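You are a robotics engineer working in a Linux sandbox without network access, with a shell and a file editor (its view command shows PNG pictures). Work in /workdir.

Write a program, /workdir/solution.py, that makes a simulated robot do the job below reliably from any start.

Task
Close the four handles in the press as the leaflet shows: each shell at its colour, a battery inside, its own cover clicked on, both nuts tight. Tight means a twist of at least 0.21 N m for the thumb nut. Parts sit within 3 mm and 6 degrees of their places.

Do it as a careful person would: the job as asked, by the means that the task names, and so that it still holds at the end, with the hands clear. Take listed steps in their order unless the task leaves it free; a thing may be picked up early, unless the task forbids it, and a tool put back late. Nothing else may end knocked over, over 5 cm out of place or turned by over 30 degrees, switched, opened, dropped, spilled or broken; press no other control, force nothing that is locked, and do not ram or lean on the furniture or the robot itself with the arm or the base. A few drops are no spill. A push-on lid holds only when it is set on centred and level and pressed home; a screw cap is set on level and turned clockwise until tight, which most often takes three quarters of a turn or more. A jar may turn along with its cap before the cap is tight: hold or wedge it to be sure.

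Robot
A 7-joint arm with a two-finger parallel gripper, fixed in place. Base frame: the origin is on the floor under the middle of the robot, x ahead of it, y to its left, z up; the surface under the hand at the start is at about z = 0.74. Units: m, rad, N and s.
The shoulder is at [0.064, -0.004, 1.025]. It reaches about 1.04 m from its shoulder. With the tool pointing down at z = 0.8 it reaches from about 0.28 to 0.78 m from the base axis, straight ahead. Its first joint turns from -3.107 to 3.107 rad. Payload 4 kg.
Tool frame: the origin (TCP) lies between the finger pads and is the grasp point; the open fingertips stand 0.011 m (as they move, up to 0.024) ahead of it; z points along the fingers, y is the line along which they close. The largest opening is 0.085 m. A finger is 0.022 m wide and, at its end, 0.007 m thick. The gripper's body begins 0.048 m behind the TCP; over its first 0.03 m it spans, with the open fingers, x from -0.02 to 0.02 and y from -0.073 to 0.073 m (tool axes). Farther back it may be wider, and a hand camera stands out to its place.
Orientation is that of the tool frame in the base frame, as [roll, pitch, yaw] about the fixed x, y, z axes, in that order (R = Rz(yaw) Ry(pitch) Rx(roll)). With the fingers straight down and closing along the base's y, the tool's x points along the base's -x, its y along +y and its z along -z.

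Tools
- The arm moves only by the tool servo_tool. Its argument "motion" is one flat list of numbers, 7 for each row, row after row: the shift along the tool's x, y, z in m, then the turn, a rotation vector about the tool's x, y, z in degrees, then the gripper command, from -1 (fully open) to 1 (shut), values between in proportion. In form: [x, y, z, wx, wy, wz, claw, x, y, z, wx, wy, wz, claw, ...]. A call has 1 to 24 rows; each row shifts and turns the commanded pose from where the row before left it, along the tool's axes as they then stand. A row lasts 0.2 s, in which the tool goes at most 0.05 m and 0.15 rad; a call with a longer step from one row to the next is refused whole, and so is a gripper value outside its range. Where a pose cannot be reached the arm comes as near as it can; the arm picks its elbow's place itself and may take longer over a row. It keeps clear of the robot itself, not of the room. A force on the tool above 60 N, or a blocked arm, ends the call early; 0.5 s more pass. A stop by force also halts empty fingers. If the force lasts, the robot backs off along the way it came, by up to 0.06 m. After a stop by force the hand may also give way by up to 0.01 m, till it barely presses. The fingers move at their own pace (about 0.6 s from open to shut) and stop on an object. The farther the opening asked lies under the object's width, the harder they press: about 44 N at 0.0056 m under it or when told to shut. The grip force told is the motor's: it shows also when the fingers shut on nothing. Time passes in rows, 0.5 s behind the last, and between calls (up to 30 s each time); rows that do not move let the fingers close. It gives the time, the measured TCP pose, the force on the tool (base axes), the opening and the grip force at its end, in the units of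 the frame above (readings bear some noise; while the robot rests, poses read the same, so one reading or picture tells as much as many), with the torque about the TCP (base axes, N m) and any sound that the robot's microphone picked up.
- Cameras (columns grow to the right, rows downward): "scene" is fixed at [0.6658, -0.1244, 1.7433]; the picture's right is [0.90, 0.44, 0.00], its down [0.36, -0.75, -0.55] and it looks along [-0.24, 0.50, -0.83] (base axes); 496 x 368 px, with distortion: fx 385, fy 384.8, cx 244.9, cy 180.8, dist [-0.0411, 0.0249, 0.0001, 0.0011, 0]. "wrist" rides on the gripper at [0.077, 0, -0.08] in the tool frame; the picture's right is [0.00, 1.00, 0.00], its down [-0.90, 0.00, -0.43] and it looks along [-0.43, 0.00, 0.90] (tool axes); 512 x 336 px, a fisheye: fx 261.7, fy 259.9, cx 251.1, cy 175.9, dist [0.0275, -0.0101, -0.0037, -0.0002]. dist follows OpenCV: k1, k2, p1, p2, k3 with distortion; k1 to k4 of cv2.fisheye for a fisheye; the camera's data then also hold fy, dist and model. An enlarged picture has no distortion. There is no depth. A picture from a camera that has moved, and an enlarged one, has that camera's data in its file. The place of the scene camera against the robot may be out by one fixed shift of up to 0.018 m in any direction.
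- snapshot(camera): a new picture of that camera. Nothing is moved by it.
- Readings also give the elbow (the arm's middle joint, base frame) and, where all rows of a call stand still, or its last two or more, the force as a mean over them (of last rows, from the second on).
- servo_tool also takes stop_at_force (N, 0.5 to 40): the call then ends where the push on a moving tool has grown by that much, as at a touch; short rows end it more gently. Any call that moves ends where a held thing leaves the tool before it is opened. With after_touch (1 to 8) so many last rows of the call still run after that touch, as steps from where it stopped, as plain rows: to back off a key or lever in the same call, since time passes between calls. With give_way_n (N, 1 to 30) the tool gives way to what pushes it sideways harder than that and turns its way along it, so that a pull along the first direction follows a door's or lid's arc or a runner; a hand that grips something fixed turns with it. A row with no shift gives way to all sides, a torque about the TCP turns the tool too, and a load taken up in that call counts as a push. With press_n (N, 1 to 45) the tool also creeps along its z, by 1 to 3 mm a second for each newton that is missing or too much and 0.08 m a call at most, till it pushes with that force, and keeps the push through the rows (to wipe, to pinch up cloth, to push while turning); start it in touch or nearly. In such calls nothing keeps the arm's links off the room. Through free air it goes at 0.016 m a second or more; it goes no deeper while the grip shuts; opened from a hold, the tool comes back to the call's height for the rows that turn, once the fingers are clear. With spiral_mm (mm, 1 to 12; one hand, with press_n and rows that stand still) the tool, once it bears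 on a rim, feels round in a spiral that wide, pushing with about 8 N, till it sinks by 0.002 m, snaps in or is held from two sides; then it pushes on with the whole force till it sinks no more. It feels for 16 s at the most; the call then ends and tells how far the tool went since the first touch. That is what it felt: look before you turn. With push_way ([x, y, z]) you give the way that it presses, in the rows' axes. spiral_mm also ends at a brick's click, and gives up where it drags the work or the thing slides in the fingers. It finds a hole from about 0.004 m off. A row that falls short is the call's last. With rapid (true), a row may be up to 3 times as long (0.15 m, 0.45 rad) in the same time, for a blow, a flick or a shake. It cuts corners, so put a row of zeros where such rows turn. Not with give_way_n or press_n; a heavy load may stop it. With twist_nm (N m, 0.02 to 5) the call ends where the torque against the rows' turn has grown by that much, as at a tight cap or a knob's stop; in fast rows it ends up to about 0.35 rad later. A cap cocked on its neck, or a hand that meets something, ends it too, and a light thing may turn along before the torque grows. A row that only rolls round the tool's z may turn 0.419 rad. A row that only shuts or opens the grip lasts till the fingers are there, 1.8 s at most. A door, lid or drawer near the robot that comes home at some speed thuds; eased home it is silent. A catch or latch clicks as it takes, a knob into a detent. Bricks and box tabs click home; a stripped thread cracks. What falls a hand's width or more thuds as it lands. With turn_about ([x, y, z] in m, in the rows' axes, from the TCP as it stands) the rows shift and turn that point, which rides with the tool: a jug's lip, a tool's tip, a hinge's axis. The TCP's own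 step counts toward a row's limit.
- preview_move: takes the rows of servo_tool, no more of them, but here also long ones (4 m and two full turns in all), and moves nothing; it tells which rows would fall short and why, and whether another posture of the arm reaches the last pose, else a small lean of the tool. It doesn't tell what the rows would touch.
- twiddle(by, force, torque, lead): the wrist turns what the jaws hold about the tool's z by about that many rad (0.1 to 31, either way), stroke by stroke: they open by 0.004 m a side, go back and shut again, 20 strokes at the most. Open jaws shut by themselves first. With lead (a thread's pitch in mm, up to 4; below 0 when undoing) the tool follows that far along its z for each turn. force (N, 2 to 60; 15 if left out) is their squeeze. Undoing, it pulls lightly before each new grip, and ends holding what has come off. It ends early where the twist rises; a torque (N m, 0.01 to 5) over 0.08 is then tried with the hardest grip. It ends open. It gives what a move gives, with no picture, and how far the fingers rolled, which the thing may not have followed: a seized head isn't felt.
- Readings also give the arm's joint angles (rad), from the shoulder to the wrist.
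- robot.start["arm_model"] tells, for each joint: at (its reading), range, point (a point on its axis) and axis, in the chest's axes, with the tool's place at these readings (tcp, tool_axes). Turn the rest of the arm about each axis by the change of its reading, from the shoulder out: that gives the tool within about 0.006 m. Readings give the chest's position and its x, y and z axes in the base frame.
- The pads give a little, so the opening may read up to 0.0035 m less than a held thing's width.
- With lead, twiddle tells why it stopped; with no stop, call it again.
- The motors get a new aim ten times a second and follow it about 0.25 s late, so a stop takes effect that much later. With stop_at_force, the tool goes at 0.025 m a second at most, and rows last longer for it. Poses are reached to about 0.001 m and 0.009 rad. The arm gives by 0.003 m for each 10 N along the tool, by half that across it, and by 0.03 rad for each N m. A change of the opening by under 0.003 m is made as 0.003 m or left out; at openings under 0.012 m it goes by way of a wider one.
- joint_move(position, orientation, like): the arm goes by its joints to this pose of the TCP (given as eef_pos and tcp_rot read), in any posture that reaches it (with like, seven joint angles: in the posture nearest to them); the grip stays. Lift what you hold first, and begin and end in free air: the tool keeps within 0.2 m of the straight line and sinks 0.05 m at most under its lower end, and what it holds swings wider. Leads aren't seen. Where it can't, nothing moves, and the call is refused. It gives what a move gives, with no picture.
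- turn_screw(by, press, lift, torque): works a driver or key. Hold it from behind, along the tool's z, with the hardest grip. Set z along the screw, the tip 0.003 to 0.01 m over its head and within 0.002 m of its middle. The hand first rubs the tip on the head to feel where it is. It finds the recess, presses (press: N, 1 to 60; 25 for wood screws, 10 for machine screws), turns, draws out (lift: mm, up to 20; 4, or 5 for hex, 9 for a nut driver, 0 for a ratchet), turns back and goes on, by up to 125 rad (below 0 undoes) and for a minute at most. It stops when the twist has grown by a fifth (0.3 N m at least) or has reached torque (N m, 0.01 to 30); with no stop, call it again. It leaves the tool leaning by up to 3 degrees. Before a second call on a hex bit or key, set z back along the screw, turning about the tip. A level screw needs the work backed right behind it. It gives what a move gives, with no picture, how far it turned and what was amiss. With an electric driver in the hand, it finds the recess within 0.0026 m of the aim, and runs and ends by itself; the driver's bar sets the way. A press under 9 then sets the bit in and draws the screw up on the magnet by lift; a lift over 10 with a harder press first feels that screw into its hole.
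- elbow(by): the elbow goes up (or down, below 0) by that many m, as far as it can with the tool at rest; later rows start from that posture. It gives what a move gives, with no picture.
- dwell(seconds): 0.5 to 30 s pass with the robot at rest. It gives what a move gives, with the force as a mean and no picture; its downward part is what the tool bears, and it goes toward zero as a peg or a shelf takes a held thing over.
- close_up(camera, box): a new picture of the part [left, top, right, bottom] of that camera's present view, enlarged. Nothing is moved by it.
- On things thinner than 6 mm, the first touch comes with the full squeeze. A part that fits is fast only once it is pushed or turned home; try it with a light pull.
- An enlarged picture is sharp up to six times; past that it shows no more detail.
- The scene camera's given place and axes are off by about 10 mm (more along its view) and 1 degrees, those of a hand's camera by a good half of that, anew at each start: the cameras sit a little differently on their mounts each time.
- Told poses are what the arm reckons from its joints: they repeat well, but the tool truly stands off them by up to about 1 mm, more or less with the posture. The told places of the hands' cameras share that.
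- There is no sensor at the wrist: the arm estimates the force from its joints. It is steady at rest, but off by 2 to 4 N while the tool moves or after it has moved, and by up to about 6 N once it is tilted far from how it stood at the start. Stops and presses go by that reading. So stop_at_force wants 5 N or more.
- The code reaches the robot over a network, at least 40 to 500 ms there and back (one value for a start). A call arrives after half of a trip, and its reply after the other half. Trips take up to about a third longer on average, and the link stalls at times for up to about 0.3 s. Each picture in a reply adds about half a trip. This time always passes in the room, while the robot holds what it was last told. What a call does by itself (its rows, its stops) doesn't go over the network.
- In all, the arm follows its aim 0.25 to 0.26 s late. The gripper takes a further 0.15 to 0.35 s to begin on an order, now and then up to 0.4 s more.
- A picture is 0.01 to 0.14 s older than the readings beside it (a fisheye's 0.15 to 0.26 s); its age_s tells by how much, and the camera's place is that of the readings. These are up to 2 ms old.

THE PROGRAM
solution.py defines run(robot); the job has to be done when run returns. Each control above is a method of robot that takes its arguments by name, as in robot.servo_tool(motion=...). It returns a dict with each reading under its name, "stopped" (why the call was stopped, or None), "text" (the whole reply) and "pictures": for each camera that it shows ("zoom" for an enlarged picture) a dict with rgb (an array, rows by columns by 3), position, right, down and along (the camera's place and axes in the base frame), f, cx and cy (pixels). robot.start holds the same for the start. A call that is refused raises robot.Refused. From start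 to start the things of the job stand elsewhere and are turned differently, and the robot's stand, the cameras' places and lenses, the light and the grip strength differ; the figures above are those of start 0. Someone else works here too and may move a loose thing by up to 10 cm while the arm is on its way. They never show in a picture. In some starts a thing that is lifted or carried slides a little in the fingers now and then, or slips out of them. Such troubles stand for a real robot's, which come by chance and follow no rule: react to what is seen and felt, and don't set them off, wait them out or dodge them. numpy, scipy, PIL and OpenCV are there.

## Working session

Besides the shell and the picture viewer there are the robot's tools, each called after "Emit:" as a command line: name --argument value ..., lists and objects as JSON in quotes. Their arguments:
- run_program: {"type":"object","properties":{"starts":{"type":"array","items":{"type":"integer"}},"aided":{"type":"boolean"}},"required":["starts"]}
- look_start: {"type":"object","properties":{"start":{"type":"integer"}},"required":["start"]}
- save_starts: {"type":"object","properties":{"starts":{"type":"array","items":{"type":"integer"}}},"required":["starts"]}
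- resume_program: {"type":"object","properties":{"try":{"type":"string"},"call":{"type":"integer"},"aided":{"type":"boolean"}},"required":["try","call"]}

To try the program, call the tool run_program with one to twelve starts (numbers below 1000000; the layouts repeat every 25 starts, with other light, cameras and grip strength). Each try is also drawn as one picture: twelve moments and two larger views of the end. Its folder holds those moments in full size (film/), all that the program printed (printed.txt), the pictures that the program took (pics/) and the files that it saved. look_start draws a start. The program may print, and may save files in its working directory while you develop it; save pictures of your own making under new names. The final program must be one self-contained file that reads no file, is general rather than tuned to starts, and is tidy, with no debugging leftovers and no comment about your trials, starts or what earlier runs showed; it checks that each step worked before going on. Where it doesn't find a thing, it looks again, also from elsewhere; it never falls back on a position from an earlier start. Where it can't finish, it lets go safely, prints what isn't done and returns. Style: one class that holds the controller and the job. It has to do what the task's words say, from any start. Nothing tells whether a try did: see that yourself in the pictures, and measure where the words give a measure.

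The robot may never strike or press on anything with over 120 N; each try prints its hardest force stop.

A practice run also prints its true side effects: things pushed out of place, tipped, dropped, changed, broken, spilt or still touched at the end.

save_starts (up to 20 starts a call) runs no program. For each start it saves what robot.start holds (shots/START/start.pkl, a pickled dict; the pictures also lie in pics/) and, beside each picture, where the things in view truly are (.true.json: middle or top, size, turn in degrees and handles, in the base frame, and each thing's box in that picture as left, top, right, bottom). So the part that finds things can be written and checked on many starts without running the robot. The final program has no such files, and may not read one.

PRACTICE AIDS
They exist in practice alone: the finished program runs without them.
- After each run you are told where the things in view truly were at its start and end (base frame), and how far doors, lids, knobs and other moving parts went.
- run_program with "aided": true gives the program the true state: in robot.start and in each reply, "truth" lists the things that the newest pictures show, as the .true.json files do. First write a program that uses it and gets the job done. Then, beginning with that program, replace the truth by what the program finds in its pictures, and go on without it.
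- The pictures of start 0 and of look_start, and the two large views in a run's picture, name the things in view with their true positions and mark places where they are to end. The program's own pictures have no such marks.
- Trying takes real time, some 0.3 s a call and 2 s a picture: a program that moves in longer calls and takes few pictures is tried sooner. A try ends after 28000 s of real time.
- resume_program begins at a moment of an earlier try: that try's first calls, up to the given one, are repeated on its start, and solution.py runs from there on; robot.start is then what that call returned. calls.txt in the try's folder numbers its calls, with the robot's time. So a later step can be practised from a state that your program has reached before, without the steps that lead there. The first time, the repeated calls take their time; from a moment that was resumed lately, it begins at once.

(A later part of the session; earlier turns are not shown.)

```bash
cd /workdir && cat src/f_grasps.py; cat my/dev_log.py
```

```text
# ---------------------------------------------------------------- ways to take hold

APPROACH = 60
HOLE_IN_SIGHT = 80
LET_GO = 14
TILTS = np.array([pose(rx=roll) @ pose(ry=-pitch) @ DOWN for roll in (0, -20, 20, -35, 35, -48, 48, -62, 62) for pitch in range(-50, 71, 10)])


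def grasp(x, y, height, turn, pitch, width, opening, cost, final, scrapes=False):
    """A hold with the lowest corner of the fingertips at this height on the thing.

    A pitch lifts the camera's side of the hand. Only a final hold may bring a thing to its place.
    In one that scrapes, the fingertips bear lightly on the table or the plate as they shut."""
    T = pose(x, y, height + 11 * abs(np.sin(np.radians(pitch))), rz=turn) @ pose(ry=-pitch) @ DOWN @ pose(z=-fingertip(width))
    return Item(pose=T, height=height, width=width, opening=opening, final=final, scrapes=scrapes, hinge=None,
                cost=cost + abs(pitch) / 8 + max(20 + width - opening, 0) / 8)


@cache
def grasps(kind):
    """All holds on a kind of thing, the best first."""
    pitches = (0, 8, -8, 15, 22, 30, 38, 46, 52)
    holds = []
    if kind == 'shell':
        for x, height, turn, pitch, opening in product((-10, -20, -32, -40, 2, 14, 25), (9, 13, 16.5, 19), (0, 180),
                                                       pitches, (64, 56, 51)):
            holds.append(grasp(x, 0, height, turn, pitch, 44, opening, abs(x + 10) / 15 + (height - 9) ** 2 / 25 + turn / 90,
                               pitch < 20 and turn == 0))
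        for pitch, turn in product(pitches[:7], (0, 180)):
            shift = 6 * np.tan(np.radians(pitch)) * (1 - turn / 90)
            holds.append(grasp(-51.8, shift, 15, turn + 90, pitch, 1.5, 14, 6, False))
            holds += [grasp(x + shift, 21.2 * s, 15, turn, pitch, 1.5, 14, 7, False) for x, s in product((-10, -25), SIDES)]
    elif kind == 'battery':
        for x, height, turn, pitch, opening in product((0, -9, 9), (15, 11), (0, 180), pitches, (58, 50, 45)):
            holds.append(grasp(x, 0, height, turn, pitch, 38, opening, abs(x) / 6 + (15 - height) / 2, pitch < 20))
        for y, height, turn, pitch, opening in product((0, -6, 6), (12, 16), (-90, 90), pitches, (73, 65, 60)):
            holds.append(grasp(0, y, height, turn, pitch, 53, opening, 1 + abs(y) / 6 + (height - 12) / 2, False))
    elif kind == 'cover':
        for x, height, turn, pitch, opening in product((-5, -12, 4, -20), (-2, 0.6), (0, 180), pitches[:6], (62, 55, 51)):
            holds.append(grasp(x, 0, height, turn, pitch, 44, opening, abs(x + 5) / 10 + 2 * (height > 0) + turn / 90,
                               turn == 0, height > 0))
        holds += [grasp(-15.4, 0, 0.6, turn, pitch, 71, FULLY_OPEN, 8, False, True) for turn, pitch in product((-90, 90), pitches[:3])]
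    elif kind == 'bar':
        for x, turn, opening in product((0, -12, 12, -25, 25), (0, 180), (42, 32)):
            holds.append(grasp(x, 0, 5, turn, 0, 22, opening, abs(x) / 5, True))
            holds.append(grasp(x, 0, PLATE_HEIGHT + 0.8, turn, 0, 22, opening, abs(x) / 5 + 12, False, True))
    else:
        for turn, height, pitch, opening in product(range(0, 360, 15), (3, 7), pitches, (52, 42)):
            holds.append(grasp(0, 0, height, turn, pitch, 32, opening, (height - 3) / 2, pitch == 0))
    return sorted(holds, key=lambda hold: hold.cost)


def landings(kind, hold):
    """The ways to let a held thing go just over the table, the tool tilted in many ways, and what each costs.

    The thing comes to lie on the face that is under its middle. The right way up is best."""
    tools = np.concatenate([TILTS, hold.pose[None]])
    lying = tools @ inv(hold.pose)
    up, half = lying[:, 2, :3], np.array(KINDS[kind].size) / 2
    axes = np.tile(np.eye(3), (len(up), 1, 1))
    if kind == 'nut':
        axes = np.swapaxes(pose(rz=np.degrees(np.arctan2(up[:, 1], up[:, 0])))[:, :3, :3], 1, 2)
    lean = np.sum(axes * up[:, None], 2) / half
    each, (second, first) = np.arange(len(up)), np.argsort(abs(lean))[:, 1:].T
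    face = axes[each, first] * np.sign(lean[each, first])[:, None]
    topple = np.degrees(np.arccos(np.clip(np.sum(face * up, 1), -1, 1)))
    foot = moved(lying, body(kind))[..., 2].min(1)
    drop = np.maximum(foot - moved(tools, hand_outline(round(hold.width) + LET_GO))[..., 2].min(1) - 2, 0)
    fall = (lying @ middle(kind))[:, 2, 3] - foot - half[first]
    tilt = np.degrees(np.arccos(-tools[:, 2, 2].clip(-1, 1)))
    costs = (np.where(first < 2, 14, np.where(face[:, 2] > 0, 0, 32)) + 9 * (lean[each, second] / lean[each, first]) ** 2
             + topple / 15 + fall / 5 + drop / 2.5 + tilt / 30 + 99 * (tilt > 72))
    return Item(tools=raised(tools, drop - foot), faces=face, topples=topple, drops=drop, costs=costs)


def chord(kind, T):
    """How far a thing's surface lies over its middle."""
    return np.min(np.divide(KINDS[kind].size, 2 * abs(T[2, :3]) + 1e-6))


def tips_on(point, turn, pitch=0):
    """The pose of the tool with the lower edge of the shut fingertips on a point."""
    return pose(*point[:3, 3], rz=turn) @ pose(ry=-pitch) @ DOWN @ pose(11 * np.sign(pitch), 0, -fingertip(0))


def rough_holds(thing):
    """Holds across a thing that lies anyhow. Where the fingers close askew on it, it turns about a hinge."""
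    kind, holds = thing.kind, []
    size, centre = np.array(KINDS[kind].size), thing.pose @ middle(kind)
    top = chord(kind, centre)
    axes = [(sign * centre[:3, k], size[k]) for k, sign in product(range(3), SIDES) if size[k] < 60]
    if kind == 'nut':
        axes = axes[4:] + [(T[:3, 1], size[1]) for T in alike(kind, centre)]
    alongs = {'shell': (-8, -26, 12), 'cover': (-8, -26, 8, 26, -40), 'battery': (0, -12, 12), 'bar': (0, -20, 20), 'nut': (0,)}[kind]
    for (axis, width), along, pitch in product(axes, alongs, (0,) if kind == 'bar' else (0, -15, 15, -30, 30, -45, 45)):
        slope = np.degrees(np.arcsin(axis[2].clip(-1, 1)))
        if abs(slope) > (12 if width == 32 else 52) or along and width == size[0]:
            continue
        hinge = inv(thing.pose) @ pose(*(centre @ pose(along))[:3, 3], rz=np.degrees(np.arctan2(-axis[0], axis[1])))
        after = None
        for bite in (22, 16, 11, 7.5, 5.3):
            hold = grasp(11 * np.cos(np.radians(pitch)) * np.sign(pitch) * (bite < 11), 0, top - bite, 0, pitch, width, width, 0, False)
            if after is None:
                after = landings(kind, Item(pose=hinge @ pose(rx=slope) @ hold.pose, width=width)).costs.min()
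            for roll, gap in product({np.clip(slope, -25, 25), np.clip(slope, -8, 8)}, (26, 16, 9)):
                dip = width / 2 * abs(np.sin(np.radians(slope - roll)))
                if not 5 < bite - dip * (kind == 'cover') < 2 * top + 3:
                    continue
                span = np.ptp(body(kind) @ (hinge @ pose(rx=roll))[:3, 1])
                cost = (4 + after + abs(pitch) / 15 + abs(along) / 15 + abs(slope - roll) / 8 + (26 - gap) / 6
                        + max(top + 4 - bite, 0) / (1 if width == 32 else 3))
                holds.append(Item(pose=hinge @ pose(rx=roll) @ hold.pose, width=width, opening=min(round(span) + gap, FULLY_OPEN),
                                  final=False, scrapes=False, hinge=hinge, askew=slope - roll, cost=cost))
    return holds


def as_gripped(kind, hold, width):
    """The hold that the fingers have got, going by their opening, or None."""
    if hold.hinge is None:
        return hold if abs(width - hold.width) < 3.5 else None
    turns = np.array([hold.askew, 0, hold.askew - 90 * np.sign(hold.askew)])
    tools = hold.hinge @ pose(rx=turns) @ inv(hold.hinge) @ hold.pose
    gaps = abs(np.ptp(moved(inv(tools), body(kind))[..., 1], axis=1) - width - 1)
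    best = np.argmin(gaps + [0, 1, 2])
    return Item(**{**vars(hold), 'pose': tools[best], 'width': round(width)}) if gaps[best] < 6 else None


def alike(kind, T):
    """The poses in which a thing looks as it does at T."""
    return T @ pose(rz=np.arange(0, 360, KINDS[kind].turn or 15))


def workable(arm, T):
    """Whether the tool reaches T and can come down to it from above."""
    return reachable(arm, T) & reachable(arm, raised(T, APPROACH))


def twist_cost(arm, T):
    return (joint_angles(arm, T)[..., 6] / 2) ** 2


def hand_clears(ground, T, hold, opening):
    return all(headroom(ground, T, hand_points(span, 4)) > 0.5 for span in (hold.width, opening))


def release_pose(kind, place, hold):
    """The tool's pose for letting go. A battery is let go with the fingertips just over the shell's rim."""
    return raised(place @ hold, max(26.5 - moved(hold, hand_points(38, 4))[:, 2].min(), 0) if kind == 'battery' else 0)




# ================= development logging (never part of the final program)
import time as _time, traceback as _tb, pickle as _pk
np.set_printoptions(precision=1, suppress=True, linewidth=200)
_log = open('log.txt', 'w')
_S = Item(n=0, t=0, depth=0, job=None, truth=None, cpu=0)
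def L(*a):
    print(f'{_S.n:4d} {_S.t:6.1f} ' + '  ' * _S.depth + ' '.join(str(x) for x in a), file=_log, flush=True)
def _rel(T):
    j = _S.job
    if T is None: return None
    if j is None or j.press is None: return vector(T)
    P = inv(j.press) @ T
    if P[2, 2] < 0: P = P @ DOWN
    h = heading(P)
    return np.r_[P[:3, 3], vector(pose(rz=-h) @ P)[3:5], h]
def _s(x):
    if isinstance(x, np.ndarray) and x.shape == (4, 4): return str(_rel(x))
    if isinstance(x, Item):
        if hasattr(x, 'lens'): return 'view'
        if hasattr(x, 'kind'): return f'<{x.colour} {x.kind} {getattr(x, "state", "lost")}{" tumbled" * int(getattr(x, "tumbled", 0))} {_rel(x.pose)}>'
        if hasattr(x, 'shift'): return f'way {x.shift} {_rel(x.tool)} cost={x.cost:.1f}'
        if hasattr(x, 'hold'): return f'plan({_s(x.thing)} hold={vector(x.hold.pose @ DOWN)} {"rough" if x.hold.hinge is not None else x.hold.height} w={x.hold.width} open={x.hold.opening} goal={x.goal is not None} cost={x.cost:.1f})'
        if hasattr(x, 'cost'): return 'noplan'
    if isinstance(x, float): return f'{x:.2f}'
    return str(x)[:120]
_D = Item(thing=None, at=None, rnd=None)
def _drop(f, k):
    j = _S.job
    if _D.rnd is None: _D.rnd = np.random.default_rng(int(j.robot.start['pictures']['scene']['rgb'].astype(int).sum()) if 'scene' in j.robot.start['pictures'] else 1)
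    if j.held is None: _D.thing = None
    elif j.held is not _D.thing:
        _D.thing = j.held; p = DROP_P[j.held.kind] * (0.2 if j.held.tumbled else 1)
        _D.at = _S.t + _D.rnd.uniform(0.8, 6.5) if _D.rnd.random() < p else None
    if j.held is None or _D.at is None or len(k) > 1: return f(**k)
    rows = np.reshape(k['motion'], (-1, 7)).copy(); r = max(int((_D.at - _S.t) / 0.2), 0)
    if r >= len(rows) or not rows[r:, :3].any(): return f(**k)
    _D.at = None; rows = rows[:r + 3]; rows[r:, 6] = 1 - 2 * min(j.held.hold.width + 14, 85) / 85
    f(motion=rows.ravel().tolist()); o = dict(f(motion=[0, 0, 0, 0, 0, 0, rows[-1, 6]] * 3)); o['stopped'] = 'FORCED DROP: it left the tool'
    return o
def _true(kind, colour, T):
    tr = [x for x in (_S.truth or []) if kind in x['name'].replace('cover rest', '') and (colour in ('black', 'red') or colour in x['name'])]
    return min(tr, key=lambda x: norm(np.array(x['centre']) * 1e3 - T[:3, 3])) if tr else None
def _sketch(v, kind, T, size=260):
    r = {'nut': 45, 'battery': 55, 'bar': 170}.get(kind, 75)
    uv = project(v, moved(pose(*T[:3, 3]), block(-r, r, -r, r, 0, 0))); c = (uv.min(0) + uv.max(0)) / 2; h = np.ptp(uv, axis=0).max() / 2
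    M = np.array([[size / 2 / h, 0, size / 2 - c[0] * size / 2 / h], [0, size / 2 / h, size / 2 - c[1] * size / 2 / h]])
    im = cv2.warpAffine(np.ascontiguousarray(v.lens['rgb'][:, :, ::-1]), M, (size, size), flags=cv2.INTER_CUBIC)
    for P, look in SKETCHES[kind]:
        pc = creases(P, 8); eye = (inv(T) @ v.pose)[:3, 3]
        l, r_ = (pc[:, k] @ eye > np.sum(pc[:, 0] * pc[:, k], 1) + 1e-6 for k in (2, 3))
        for p in pc[l != r_]:
            cv2.polylines(im, [np.int32((project(v, moved(T, p[:2])) @ M[:, :2].T + M[:, 2]) * 16)], False, {'own': (0, 0, 255), 'plain': (255, 255, 0)}.get(look, (255, 0, 255)), 1, cv2.LINE_AA, 4)
    return im
def _examined(self, lost, near, close, o):
    mid = o.pose @ middle(lost.kind); t = _true(lost.kind, lost.colour, mid)
    L('EXAMINE', 'close' if close else 'wide', lost.colour, lost.kind, f'score={o.score:.2f}', moved(inv(self.press), mid[:3, 3])[0], f'tilt={np.degrees(np.arccos(o.pose[2, 2].clip(-1, 1))):.0f}',
      *([] if not t else ['TRUE err', mid[:3, 3] - np.array(t['centre']) * 1e3, 'tilt', t.get('tilt', 0)]))
    if close: cv2.imwrite(f'x_{_S.n:03d}.jpg', np.hstack([_sketch(v, lost.kind, o.pose) for v in o.views]))
    _pk.dump(dict(lost=lost, near=near, close=close, pose=o.pose, score=o.score, truth=_S.truth, views=[Item(lens=v.lens, tool=v.tool) for v in o.views],
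                  job={k: v for k, v in vars(self).items() if k not in ('robot', 'state', 'survey')}), open(f'x_{_S.n:03d}.pkl', 'wb'))
class _Proxy:
    def __init__(s, r): s.r = r; s.start = r.start; s.Refused = r.Refused
    def __getattr__(s, name):
        f = getattr(s.r, name)
        def g(**k):
            try: o = _drop(f, k) if name == 'servo_tool' and 'DROP_P' in globals() else f(**k)
            except Exception as e:
                _S.n += 1; L('REFUSED', name, str(e)[:300]); raise
            _S.n += 1; _S.t = o.get('time', _S.t)
            if o.get('truth'): _S.truth = o['truth']
            kk = {a: b for a, b in k.items() if a not in ('motion', 'position', 'orientation', 'like', 'camera')}
            if 'eef_pos' in o:
                T = pose(*1000 * np.array(o['eef_pos']) + _S.job.bias); T[:3, :3] = Rotation.from_euler('xyz', o['tcp_rot']).as_matrix()
                L('.', name[:5], len(k.get('motion', [])) // 7 or '', kk or '', _rel(T), f"w={1000*o['grip_width']:.1f} F={np.array(o['contact_force'])} q3={o['joint angles'][2]:.2f} q56={o['joint angles'][4]:.1f},{o['joint angles'][5]:.1f} q7={o['joint angles'][6]:.2f}",
                  *[f'{a}={o[a]}' for a in o if o[a] is not None and a not in ('time','eef_pos','tcp_rot','contact_force','moment','grip_width','grip_force','joint angles','elbow','chest position','chest axes','text','pictures','truth',"joints allow a turn about the tool's z of",'mean force','stops so far')])
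            else: L('.', name, kk or '')
            return o
        return g
def _wrap(name):
    f = getattr(HandlePressJob, name)
    def g(self, *a, **k):
        quiet = name in ('plan', 'holding', 'press_shift', 'free_spot', 'measure_in_hand', 'inspect', 'take_note', 'forget', 'observe', 'examine')
        if not quiet: L('>', name, *map(_s, a))
        _S.depth += 1; t = _time.process_time()
        before = self.held.in_hand if name == 'measure_in_hand' else None
        try: o = f(self, *a, **k)
        finally: _S.depth -= 1
        t = f'({_time.process_time() - t:.1f}s)'
        if name == 'holding':
            if not o: L('! NOT HOLDING')
        elif name == 'press_shift': L('press_shift', vector(inv(self.press) @ o @ self.press))
        elif name == 'measure_in_hand':
            L('in_hand', o, 'change', vector(inv(before) @ self.held.in_hand), 'vs plan', vector(self.held.hold.pose @ self.held.in_hand), _last[0], t)
            _draw(a[0], [(KINDS[self.held.kind].shape, a[0].tool @ self.held.in_hand)], 'hand')
        elif name == 'inspect':
            L('inspect', a[0], None if o is None else vector(inv(a[1]) @ o), _last[0], t)
            if o is not None: _draw(_last[1], [(KINDS[a[0]].shape, o)], 'seat')
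        elif name == 'examine': _examined(self, a[0], a[1], k['close'], o)
        elif name == 'free_spot': L('free_spot', None if o is None else (_rel(o.tool), 'lying', _rel(o.lying), 'up', round(o.lying[2, 2], 2), 'drop', round(o.drop), o.gentle), t)
        elif name in ('take_note', 'forget'): L(name, _s(a[0]))
        elif name == 'observe': L('observe', t, {k: len(self.loose(k)) for k in KINDS})
        elif name == 'plan' and any(f.name == 'way_out' for f in _tb.extract_stack()): pass
        else: L('<', name, _s(o), t)
        return o
    setattr(HandlePressJob, name, g)
_last = [None, None]
_ff = fine_fit
def fine_fit(views, *a, **k):
    o = _ff(views, *a, **k); _last[0] = f'share={o.share:.2f} shown={o.shown:.2f}'; _last[1] = views[0]
    return o
def _draw(v, items, tag):
    im = np.ascontiguousarray(v.lens['rgb'][:, :, ::-1]).copy()
    for shape, T in items:
        for P, c in shape:
            cv2.polylines(im, [np.int32(project(v, moved(T, outline(v, P, T, 3))) * 16)], True, (0, 0, 255), 1, cv2.LINE_AA, 4)
    cv2.imwrite(f'o_{_S.n:03d}_{tag}.jpg', im)
for _n in DEV_WRAP if 'DEV_WRAP' in globals() else ('survey hunt examine recover finish start_thread plan free_spot take holding measure_in_hand press_shift release set_aside insert inspect sits click centre tighten fit_one observe take_note forget swing untwist drag_out way_out').split():
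    if hasattr(HandlePressJob, _n): _wrap(_n)
def _dump(job, name): _pk.dump({k: v for k, v in vars(job).items() if k not in ('robot', 'state', 'survey')}, open(name, 'wb'))
def _saver(name):
    f = getattr(HandlePressJob, name)
    def g(self, *a, **k):
        _dump(self, f's_{_S.n:03d}.pkl'); return f(self, *a, **k)
    setattr(HandlePressJob, name, g)
_saver('fit_all'); _saver('fit_one'); _saver('recover')
def run(robot):
    if 'RESUME' in globals():
        import base64, zlib
        job = HandlePressJob.__new__(HandlePressJob); job.robot, job.state = _Proxy(robot), robot.start
        vars(job).update(_pk.loads(zlib.decompress(base64.b64decode(RESUME)))); _S.job = job; _S.n = RESUME_N
        st = dict(robot.start); st['pictures'] = {'wrist': vars(job).pop('_lens')}; job.robot.start = st
        if RESUME_END: job.aim = job.tool(); job.opening = job.width()
        job.survey = lambda: None
    else:
        job = HandlePressJob(_Proxy(robot)); _S.job = job
    try: TEST(job) if 'TEST' in globals() else job.run()
    except Exception:
        L(_tb.format_exc()); print(_tb.format_exc()[-600:])
    finally:
        L('press', None if job.press is None else vector(job.press), 'mount', vector(job.mount), 'bias', job.bias)
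        for t in job.things: L(_s(t))
        _dump(job, 'job.pkl')
```

```bash
cd /workdir && sed -n 1,400p src/g_job.py
```

```text
# ---------------------------------------------------------------- the controller and the job

class HandlePressJob:
    """Drives the robot through the leaflet's steps, checking each of them."""

    def __init__(self, robot):
        self.robot, self.state = robot, robot.start
        self.arm = arm_measures(robot.start)
        self.mount, self.bias = np.eye(4), np.zeros(3)
        self.aim = self.tool()
        self.camera = inv(self.aim) @ make_view(robot.start['pictures']['wrist']).told
        self.opening = FULLY_OPEN
        self.press = self.leaflet = self.held = self.lost = None
        self.things, self.fixtures, self.rest, self.table, self.nests, self.tried = [], [], [], [], [], []
        self.snaps = self.misses = 0

    # ------------------------------------------------------------ moving

    def tool(self):
        """The tool's measured pose."""
        T = pose(*1000 * np.array(self.state['eef_pos']) + self.bias)
        T[:3, :3] = Rotation.from_euler('xyz', self.state['tcp_rot']).as_matrix()
        return T

    def width(self):
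        return 1000 * self.state['grip_width']

    def servo(self, poses=(), rest=0, **options):
        """Takes the tool through poses, a row for each, and rests. Gives the reason if it was stopped."""
        chain = [self.aim, *poses]
        chain += chain[-1:] * rest
        claw = 1 - 2 * self.opening / FULLY_OPEN
        rows = [[*vector(inv(A) @ B) / [1000, 1000, 1000, 1, 1, 1], claw] for A, B in zip(chain, chain[1:])]
        for first in range(0, len(rows), 24):
            self.state = self.robot.servo_tool(motion=np.ravel(rows[first:first + 24]).tolist(), **options)
            self.snaps += 'snap' in str(self.state.get('heard'))
            if self.state['stopped']:
                self.aim = self.tool()
                return self.state['stopped']
        self.aim = chain[-1]
        return None

    def settle(self):
        """At rest in free air the commanded pose is where the tool is."""
        miss = vector(inv(self.aim) @ self.tool())
        if norm(miss[:3]) > 1.5 or norm(miss[3:]) > 0.7:
            self.aim = self.tool()

    def straight(self, T, rest=0, shift=ROW_SHIFT, **options):
        return self.servo(waypoints(route(self.arm, self.aim, T), shift), rest, **options)

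    def swing(self, T):
        """Goes to T by the joints, into the posture with the elbow up."""
        try:
            self.state = self.robot.joint_move(position=((T[:3, 3] - self.bias) / 1000).tolist(),
                                               orientation=Rotation.from_matrix(T[:3, :3]).as_euler('xyz').tolist(),
                                               like=joint_angles(self.arm, T).tolist())
        except self.robot.Refused:
            return False
        self.aim = T
        self.servo(rest=1)
        self.settle()
        return True

    def obstacles(self, but=None):
        return self.fixtures + self.rest + [body(t.kind, t.pose) for t in self.things if t is not but and t.state != 'held']

    def moving_points(self):
        """Points on the hand and on what it holds."""
        if not self.held:
            return hand_points(self.opening, 8)
        return np.vstack([hand_points(self.held.hold.width, 8), moved(self.held.in_hand, skin(self.held.kind))])

    def over(self, T, least=APPROACH):
        """The lowest pose straight over T from which the hand and its load are free to travel."""
        ground, points = height_map(self.press, self.obstacles(), 10), self.moving_points()
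        while least < 130 and headroom(ground, raised(T, least), points) < 10 and reachable(self.arm, raised(T, least + 4), 0.1):
            least += 4
        return raised(T, least)

    def twisted(self):
        """Whether the wrist has turned over or the elbow has swung aside."""
        return abs(self.state['joint angles'][4]) > 1.5 or abs(self.state['joint angles'][2]) > 1.25

    def untwist(self):
        """Brings the arm back into its usual posture, high up in front of the press."""
        homes = [self.viewpoint(self.press @ pose(-120), 320, turn, pitch) for pitch, turn in product((15, 40), (0, -60, 60))]
        self.straight(raised(self.aim, 40))
        self.straight(pose(*homes[0][:3, 3] - self.aim[:3, 3]) @ self.aim, rest=1)
        self.settle()
        return any(map(self.swing, homes))

    def clear_way(self, T):
        """The lowest way to T that clears all that is known."""
        ground, points = height_map(self.press, self.obstacles(), 10), self.moving_points()
        best = None
        for lift, pull in sorted(product((0, 20, 40, 70, 110), (0, 40, 90, 160)), key=lambda bow: 2 * bow[0] + bow[1]):
            way = route(self.arm, self.aim, T, lift, pull)
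            poses = waypoints(way, 10, 4)
            room = headroom(ground, np.array([self.aim, *poses]), points)
            lack = max(min(8, room[0] - 1, room[-1] - 1) - room.min(), 0) + np.sum(~reachable(self.arm, poses, 0.2))
            if best is None or lack < best[0]:
                best = lack, way
            if lack == 0:
                break
        return best[1]

    def travel(self, T):
        """Goes to T through free air. Gives the reason if it was stopped."""
        for _ in range(2):
            if self.twisted():
                self.untwist()
            stopped = self.servo(waypoints(self.clear_way(T), CARRY_SHIFT if self.held else ROW_SHIFT), rest=2)
            if stopped:
                return stopped
            self.settle()
            if not self.twisted() or abs(self.state['joint angles'][5]) < 0.6:
                break
        return None

    def set_fingers(self, opening):
        self.opening = opening
        self.servo(rest=3)

    # ------------------------------------------------------------ looking

    def look(self, at=None):
        """A picture from the wrist, enlarged round these points if any."""
        if at is None:
            picture = self.robot.snapshot(camera='wrist')['pictures']['wrist']
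        else:
            lens = self.robot.start['pictures']['wrist']
            uv = pixels(lens, moved(inv(self.tool() @ self.camera @ self.mount), at))
            limit = np.array(lens['rgb'].shape[1::-1])
            half = np.clip(np.ptp(uv, axis=0).max() / 2 + 12, 60, 145)
            centre = np.clip((uv.min(0) + uv.max(0)) / 2, half, limit - half)
            box = np.r_[centre - half, centre + half].astype(int).tolist()
            picture = self.robot.close_up(camera='wrist', box=box)['pictures']['zoom']
        view = make_view(picture, self.mount)
        view.tool = self.tool()
        grow = np.array([-1, 1, 0, 0, 0, 1])
        return without(view, [moved(view.tool, block(*b + grow)) for b in finger_blocks(self.width())])

    def viewpoint(self, target, distance, turn=0, pitch=15):
        """A reachable tool pose from which the wrist camera sees the target's origin clear of the fingers."""
        sight = CAMERA_PLACE + distance * np.array([-np.sin(0.35), 0, np.cos(0.35)])
        poses = (pose(*target[:3, 3], rz=bearing(self.arm, target) + turn) @ pose(ry=-pitch - np.array([0, 5, -8, 10, -15, 18, 25, 35]))
                 @ DOWN @ pose(*-sight))
        clear = headroom(height_map(pose(*target[:3, 3]), self.fixtures, 10), poses, hand_points(FULLY_OPEN, 8)) > 10
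        return poses[np.argmax(2 * clear + reachable(self.arm, poses))]

    def look_from(self, *viewpoint):
        self.opening = FULLY_OPEN
        self.travel(self.viewpoint(*viewpoint))
        return self.look()

    def locate_press(self):
        """Finds the press and gives the wrist's picture of it from above."""
        level_with_plate = pose(z=TABLE_Z + PLATE_HEIGHT)
        guess = find_press(make_view(self.robot.start['pictures']['scene']), level_with_plate @ pose(400, 100), 650)
        sweep = [level_with_plate @ pose(rz=angle) @ pose(550) for angle in (45, 0, -45, 90, -90)]
        for target in ([] if guess is None else [guess]) + sweep:
            target = pose(*target[:2, 3], level_with_plate[2, 3])
            if self.swing(self.viewpoint(target, 370)):
                view = self.look()
                self.press = find_press(view, target, 330)
                if self.press is not None:
                    self.press[2, 3] = level_with_plate[2, 3]
                    return view
        raise RuntimeError('the press was not found')

    def survey(self):
        """Finds the press, the true seat of the wrist camera, the leaflet and the loose things."""
        views = [self.locate_press()]
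        self.fixtures = press_bodies(self.press) + leaflet_bodies(self.press @ pose(130, 0, -PLATE_HEIGHT))
        for spread in (1, 0.7, 1.2):
            for x, y, distance, turn, pitch in ((20, -330, 350, 0, 15), (0, -60, 210, -55, 0), (20, -50, 220, 0, 25),
                                                (0, 50, 200, 0, -5), (0, 60, 210, 55, 0), (20, 330, 350, 0, 15)):
                views.append(self.look_from(self.press @ pose(x, y * spread), distance, turn * spread, pitch))
            seat = calibrate(views, self.press)
            if seat:
                break
        else:
            raise RuntimeError('the press could not be measured')
        self.press, self.mount = seat.press, seat.mount
        self.align_readings(views)
        views = [remounted(view, self.mount) for view in views]
        self.nests = [Item(colour=colour, y=y, shell=self.press @ pose(0, y) @ SHELL_IN_NEST)
                      for colour, y in zip(read_labels(views, self.press), NEST_Y)]
        self.leaflet = find_leaflet(views, self.press)
        if self.leaflet is not None:
            self.fixtures = press_bodies(self.press) + leaflet_bodies(self.leaflet)
            self.table += [moved(self.leaflet, LEAFLET[:2])]
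        self.table += [moved(self.press, PLATE)]
        for view in (views[-1], views[1], views[0]):
            self.observe(view)
        self.search(lambda: all(len(self.loose(kind)) >= KINDS[kind].count for kind in KINDS))
        covers = [cover.pose for cover in sorted(self.loose('cover'), key=lambda cover: cover.blur) if cover.pose[2, 3] > TABLE_Z + 6]
        self.rest = rest_bodies(covers) if covers else []

    def align_readings(self, views):
        """Finds the fixed shift between the told poses of the tool and those of its camera."""
        terms = np.vstack([np.c_[np.eye(3), view.tool[:3, :3]] for view in views])
        shifts = np.concatenate([view.told[:3, 3] - view.tool[:3, 3] for view in views])
        self.bias, self.camera[:3, 3] = np.linalg.lstsq(terms, shifts, rcond=None)[0].reshape(2, 3)
        self.aim = pose(*self.bias) @ self.aim

    def loose(self, kind):
        return [thing for thing in self.things if thing.kind == kind and thing.state == 'loose']

    def forget(self, thing):
        thing.state = 'gone'
        self.things = [t for t in self.things if t is not thing]

    def observe(self, view):
        """Brings the list of loose things up to date with what a picture shows."""
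        fixed = [moved(self.press, PLATE)] + [body(t.kind, t.pose) for t in self.things if t.state == 'placed']
        view = without(view, fixed + ([] if self.leaflet is None else [moved(self.leaflet, LEAFLET)]))
        for thing in [thing for kind in KINDS for thing in self.loose(kind)]:
            spec = KINDS[thing.kind]
            shown = edge_points(view, spec.shape, thing.pose).shown
            if shown > 0.3 and obliqueness(view, thing.pose) < 42 and not thing.tumbled:
                fit, blur = follow(view, thing), pixel_size(view, thing.pose) / shown ** 2
                if fit.share > 0.85 * spec.share:
                    if blur < 1.2 * thing.blur and thing.kind != 'bar':
                        thing.pose, thing.blur = fit.pose, blur
                elif shown > 0.6:
                    self.forget(thing)
        table_z = self.press[2, 3] - PLATE_HEIGHT
        reach = (view.pose[2, 3] - table_z) / -view.pose[2, 2]
        window = pose(*(view.pose[:2, 3] + reach * view.pose[:2, 2]), table_z)
        for kind in KINDS:
            if sum(thing.kind == kind and thing.state == 'placed' for thing in self.things) < KINDS[kind].count:
                rest = without(view, [body(t.kind, t.pose, 1) for t in self.things])
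                for thing in find_things(rest, kind, window, min(0.9 * reach, 330)):
                    self.take_note(thing)

    def take_note(self, thing):
        """Adds a thing that was newly seen, in place of what was known of it."""
        x, y, _ = moved(inv(self.press), thing.pose[:3, 3])[0]
        if not (-330 < x < 330 and abs(y) < 640):
            return
        for old in self.loose(thing.kind):
            if apart(old.pose, thing.pose) < 25 or thing.colour != 'black' and old.colour == thing.colour:
                self.forget(old)
        self.things.append(thing)
        self.table.append(body(thing.kind, thing.pose))

    def wanted(self, kind):
        """The loose things of a kind that have a place to go to."""
        return [thing for thing in self.loose(kind) if self.place_for(thing)]

    def look_round(self, T):
        self.observe(self.look_from(pose(*T[:2, 3], self.press[2, 3]), 270))

    def search(self, enough):
        """Looks over the table from more and more sides until enough is seen. Tells whether it was."""
        for (distance, turn), place in product(((290, 0), (240, 40)), SEARCH_PLACES):
            if not enough():
                self.observe(self.look_from(self.press @ pose(*place), distance, turn))
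        return bool(enough())

    def examine(self, lost, near, close):
        """The best fit of a thing that may lie anyhow round a point, from three sides, wide or close."""
        kind, views = lost.kind, []
        reach = KINDS[kind].size[0] / 2 + 25
        for turn in (-110, 0, 110) if self.state['joint angles'][6] < 0 else (110, 0, -110):
            self.opening = FULLY_OPEN
            self.travel(self.viewpoint(near, 230 if close else 270, turn, -8))
            view = self.look(moved(level(near), block(-reach, reach, -reach, reach, -20, 20)) if close and kind != 'bar' else None)
            views.append(view if self.leaflet is None else without(view, [moved(self.leaflet, LEAFLET)]))
        known = [(moved(self.press, PLATE), 'steel')] + [(moved(self.press, label(nest.y)), nest.colour) for nest in self.nests]
        known += [(points, 'black') for points in self.rest]
        known += [(moved(t.pose, points), t.colour) for t in sorted(self.things, key=lambda t: t.pose[2, 3])
                  for points, look in SKETCHES[t.kind] if look == 'own']
        known += [(moved(self.press, points), 'black' if contrast else 'steel') for points, contrast in PRESS if is_solid(points)]
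        ground = height_map(self.press, press_bodies(self.press) + self.rest
                            + [body(t.kind, t.pose) for t in self.things if (t.kind, t.state) != ('shell', 'placed')], 0)
        guesses = scattered(kind, ground, near, 15, 3000) if close else scattered(kind, ground, near, 135, 24000)
        fit = find_stray(views, kind, lost.colour, known, ground, np.concatenate([guesses, [near @ inv(middle(kind))]]))
        fit.views = views
        return fit

    def hunt(self, lost):
        """Looks for a thing that may have fallen: where it was lost, then farther and farther off. Gives it, or None."""
        places = sorted((self.press @ pose(*place) for place in SEARCH_PLACES), key=lambda place: apart(place, lost.pose))
        best = Item(score=0.3, pose=None)
        for place in [pose(*lost.pose[:2, 3], self.press[2, 3])] + places:
            lead = self.examine(lost, place, close=False)
            if lead.score > 0.3:
                fit = self.examine(lost, lead.pose @ middle(lost.kind), close=True)
                if fit.score > best.score:
                    best, best.views = fit, lead.views
            if best.score > (0.5 if lost.colour == 'black' else 0.35):
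                break
        if best.pose is None:
            return None
        flat = laid_flat(lost.kind, best.pose, self.press[2, 3] - PLATE_HEIGHT)
        off = vector(inv(flat) @ best.pose)
        free = (headroom(height_map(self.press, self.obstacles(), 1), flat, skin(lost.kind)) > -0.5
                and norm(off[:3]) < 8 and norm(off[3:]) < 15)
        thing = loose_thing(lost.kind, lost.colour, flat if free else best.pose, 0, not free or flat[2, 2] < 0.9)
        self.take_note(thing)
        self.observe(best.views[1])
        return thing

    # ------------------------------------------------------------ planning

    def place_for(self, thing):
        """The nearest open place that a thing belongs in, or None."""
        places = {
            'shell': [(nest, nest.shell) for nest in self.nests if nest.colour == thing.colour],
            'battery': [(nest, nest.shell @ BATTERY_IN_SHELL) for nest in self.nests],
            'cover': [(nest, nest.shell @ COVER_ON_SHELL) for nest in self.nests if nest.colour == thing.colour],
            'bar': [(None, self.press @ BAR_ON_STUDS)],
            'nut': [(None, self.press @ pose(x, y, NUT_ON_TIP)) for x, y in STUDS],
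        }
        placed = [t for t in self.things if t.kind == thing.kind and t.state == 'placed']
        for nest, T in sorted(places[thing.kind], key=lambda place: apart(place[1], thing.pose)):
            if all(apart(t.pose, T) > 20 for t in placed):
                return Item(nest=nest, pose=T)
        return None

    def delivery(self, kind, place, hold, posts):
        """The turn of its place into which a thing can be put with this hold, or None."""
        goals = alike(kind, place.pose)
        tools = release_pose(kind, goals, hold.pose)
        for k in np.argsort(twist_cost(self.arm, tools))[:3]:
            if workable(self.arm, tools[k]) and hand_clears(posts, tools[k], hold, hold.width + 8):
                return goals[k]
        return None

    def plan(self, thing):
        """The best hold on a thing, and the pose that it can be brought to with it, if any."""
        place = self.place_for(thing)
        holds = [hold for hold in grasps(thing.kind) if thing.pose[2, 2] > (0.3 if hold.width < 5 else 0.85)]
        holds += rough_holds(thing) if thing.tumbled else []
        tools = thing.pose @ np.array([hold.pose for hold in holds])
        costs = np.array([hold.cost for hold in holds]) + twist_cost(self.arm, tools)
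        for T in self.tried:
            costs += 3 * (norm((tools - T)[:, :3] * [40, 40, 40, 1], axis=(1, 2)) < 9)
        costs[~workable(self.arm, tools) | (tools[:, 2, 2] > -0.55) | (abs(tools[:, 2, 1]) > 0.55)] = np.inf
        direct = not (thing.kind == 'bar' and thing.tumbled)
        grounds = [height_map(self.press, self.obstacles(but=thing), margin) for margin in (1, 2, 4, 7)]
        posts = height_map(self.press, press_bodies(self.press), 2)
        best = Item(thing=thing, cost=np.inf)
        for k in np.argsort(costs):
            if costs[k] >= best.cost:
                break
            hold = holds[k]
            room = sum(1 for _ in takewhile(lambda ground: hand_clears(ground, tools[k], hold, hold.opening), grounds))
            grazes = thing.tumbled and not room and hand_clears(grounds[0], raised(tools[k], 2.5), hold, hold.opening)
            cost = costs[k] + (16 if grazes else np.inf, 9, 3.5, 0.7, 0)[room]
            if cost < best.cost:
                goal = self.delivery(thing.kind, place, hold, posts) if hold.final and direct else None
                cost += 6 * (goal is None)
                if cost < best.cost:
                    best = Item(thing=thing, hold=hold, place=place, goal=goal, cost=cost)
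        return best

    def on_table(self, points, overhang=0):
        """Whether points lie over the part of the table on which things have been seen."""
        known = cv2.convexHull(np.float32(np.vstack(self.table)[:, :2]))
        return all(cv2.pointPolygonTest(known, point[:2].tolist(), True) > -overhang for point in points)

    def way_out(self, thing):
        """Where to set the fingertips on a thing, or round an end of the bar, and how to shift it for the best hold, or None."""
        kind, start, best = thing.kind, thing.pose, Item(cost=np.inf)
        ground = height_map(self.press, self.obstacles(but=thing), 0)
        sunk = np.minimum(clearances(ground, start, skin(kind)), 0).mean()
        centre = start @ middle(kind)
        top = raised(centre, chord(kind, start))
        if kind == 'bar':
            opening, tools = 36, [tips_on(raised(centre @ pose(s * x), -4), heading(start) + turn)
                                  for x, s, turn in product((70, 140, 150, 162), SIDES, (0, 180))]
        else:
            opening, tools = 0, [tips_on(top, bearing(self.arm, top) + turn, pitch) for pitch, turn in product((0, 20, 35), (0, 45, -45, 90))]
        for distance, angle in product((25, 50, 80, 110), np.radians(np.arange(0, 360, 22.5) + heading(self.press))):
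            shift = distance * np.array([np.cos(angle), np.sin(angle)])
            steps = pose(*np.outer(shift, np.linspace(0, 1, 12)))
            jam = sunk - np.minimum(clearances(ground, steps @ start, skin(kind)), 0).mean(1).min()
            tool = next((T for T in tools if workable(self.arm, steps @ T).all()
                         and headroom(ground, steps @ T, hand_points(opening, 4)).min() > 1), None)
            if tool is not None and jam < 1 and self.on_table(body(kind, steps[-1] @ start), 15):
                thing.pose = steps[-1] @ start
                thing.pose = raised(thing.pose, -max(headroom(ground, thing.pose, skin(kind)), 0))
                cost = min(self.plan(thing).cost, 60) + distance / 15 + 30 * jam
                if cost < best.cost:
                    best = Item(cost=cost, tool=tool, opening=opening, shift=shift)
        thing.pose = start
        return best if best.cost < np.inf else None

    def free_spot(self, thing):
        """Where and how to let the held thing go on the table, so that it can then be taken in a better hold."""
        kind, hold = thing.kind, Item(pose=inv(thing.in_hand), width=thing.hold.width)
        again = next(hold for hold in grasps(kind) if hold.height > 0)
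        x, y, turn = np.meshgrid(np.arange(-260, 140, 20), np.arange(-500, 501, 20), np.arange(0, 360, 15))
        grid = self.press @ pose(x.ravel(), y.ravel(), -PLATE_HEIGHT, rz=turn.ravel())
        ways = landings(kind, hold)
        for k in np.argsort(ways.costs)[:12]:
```

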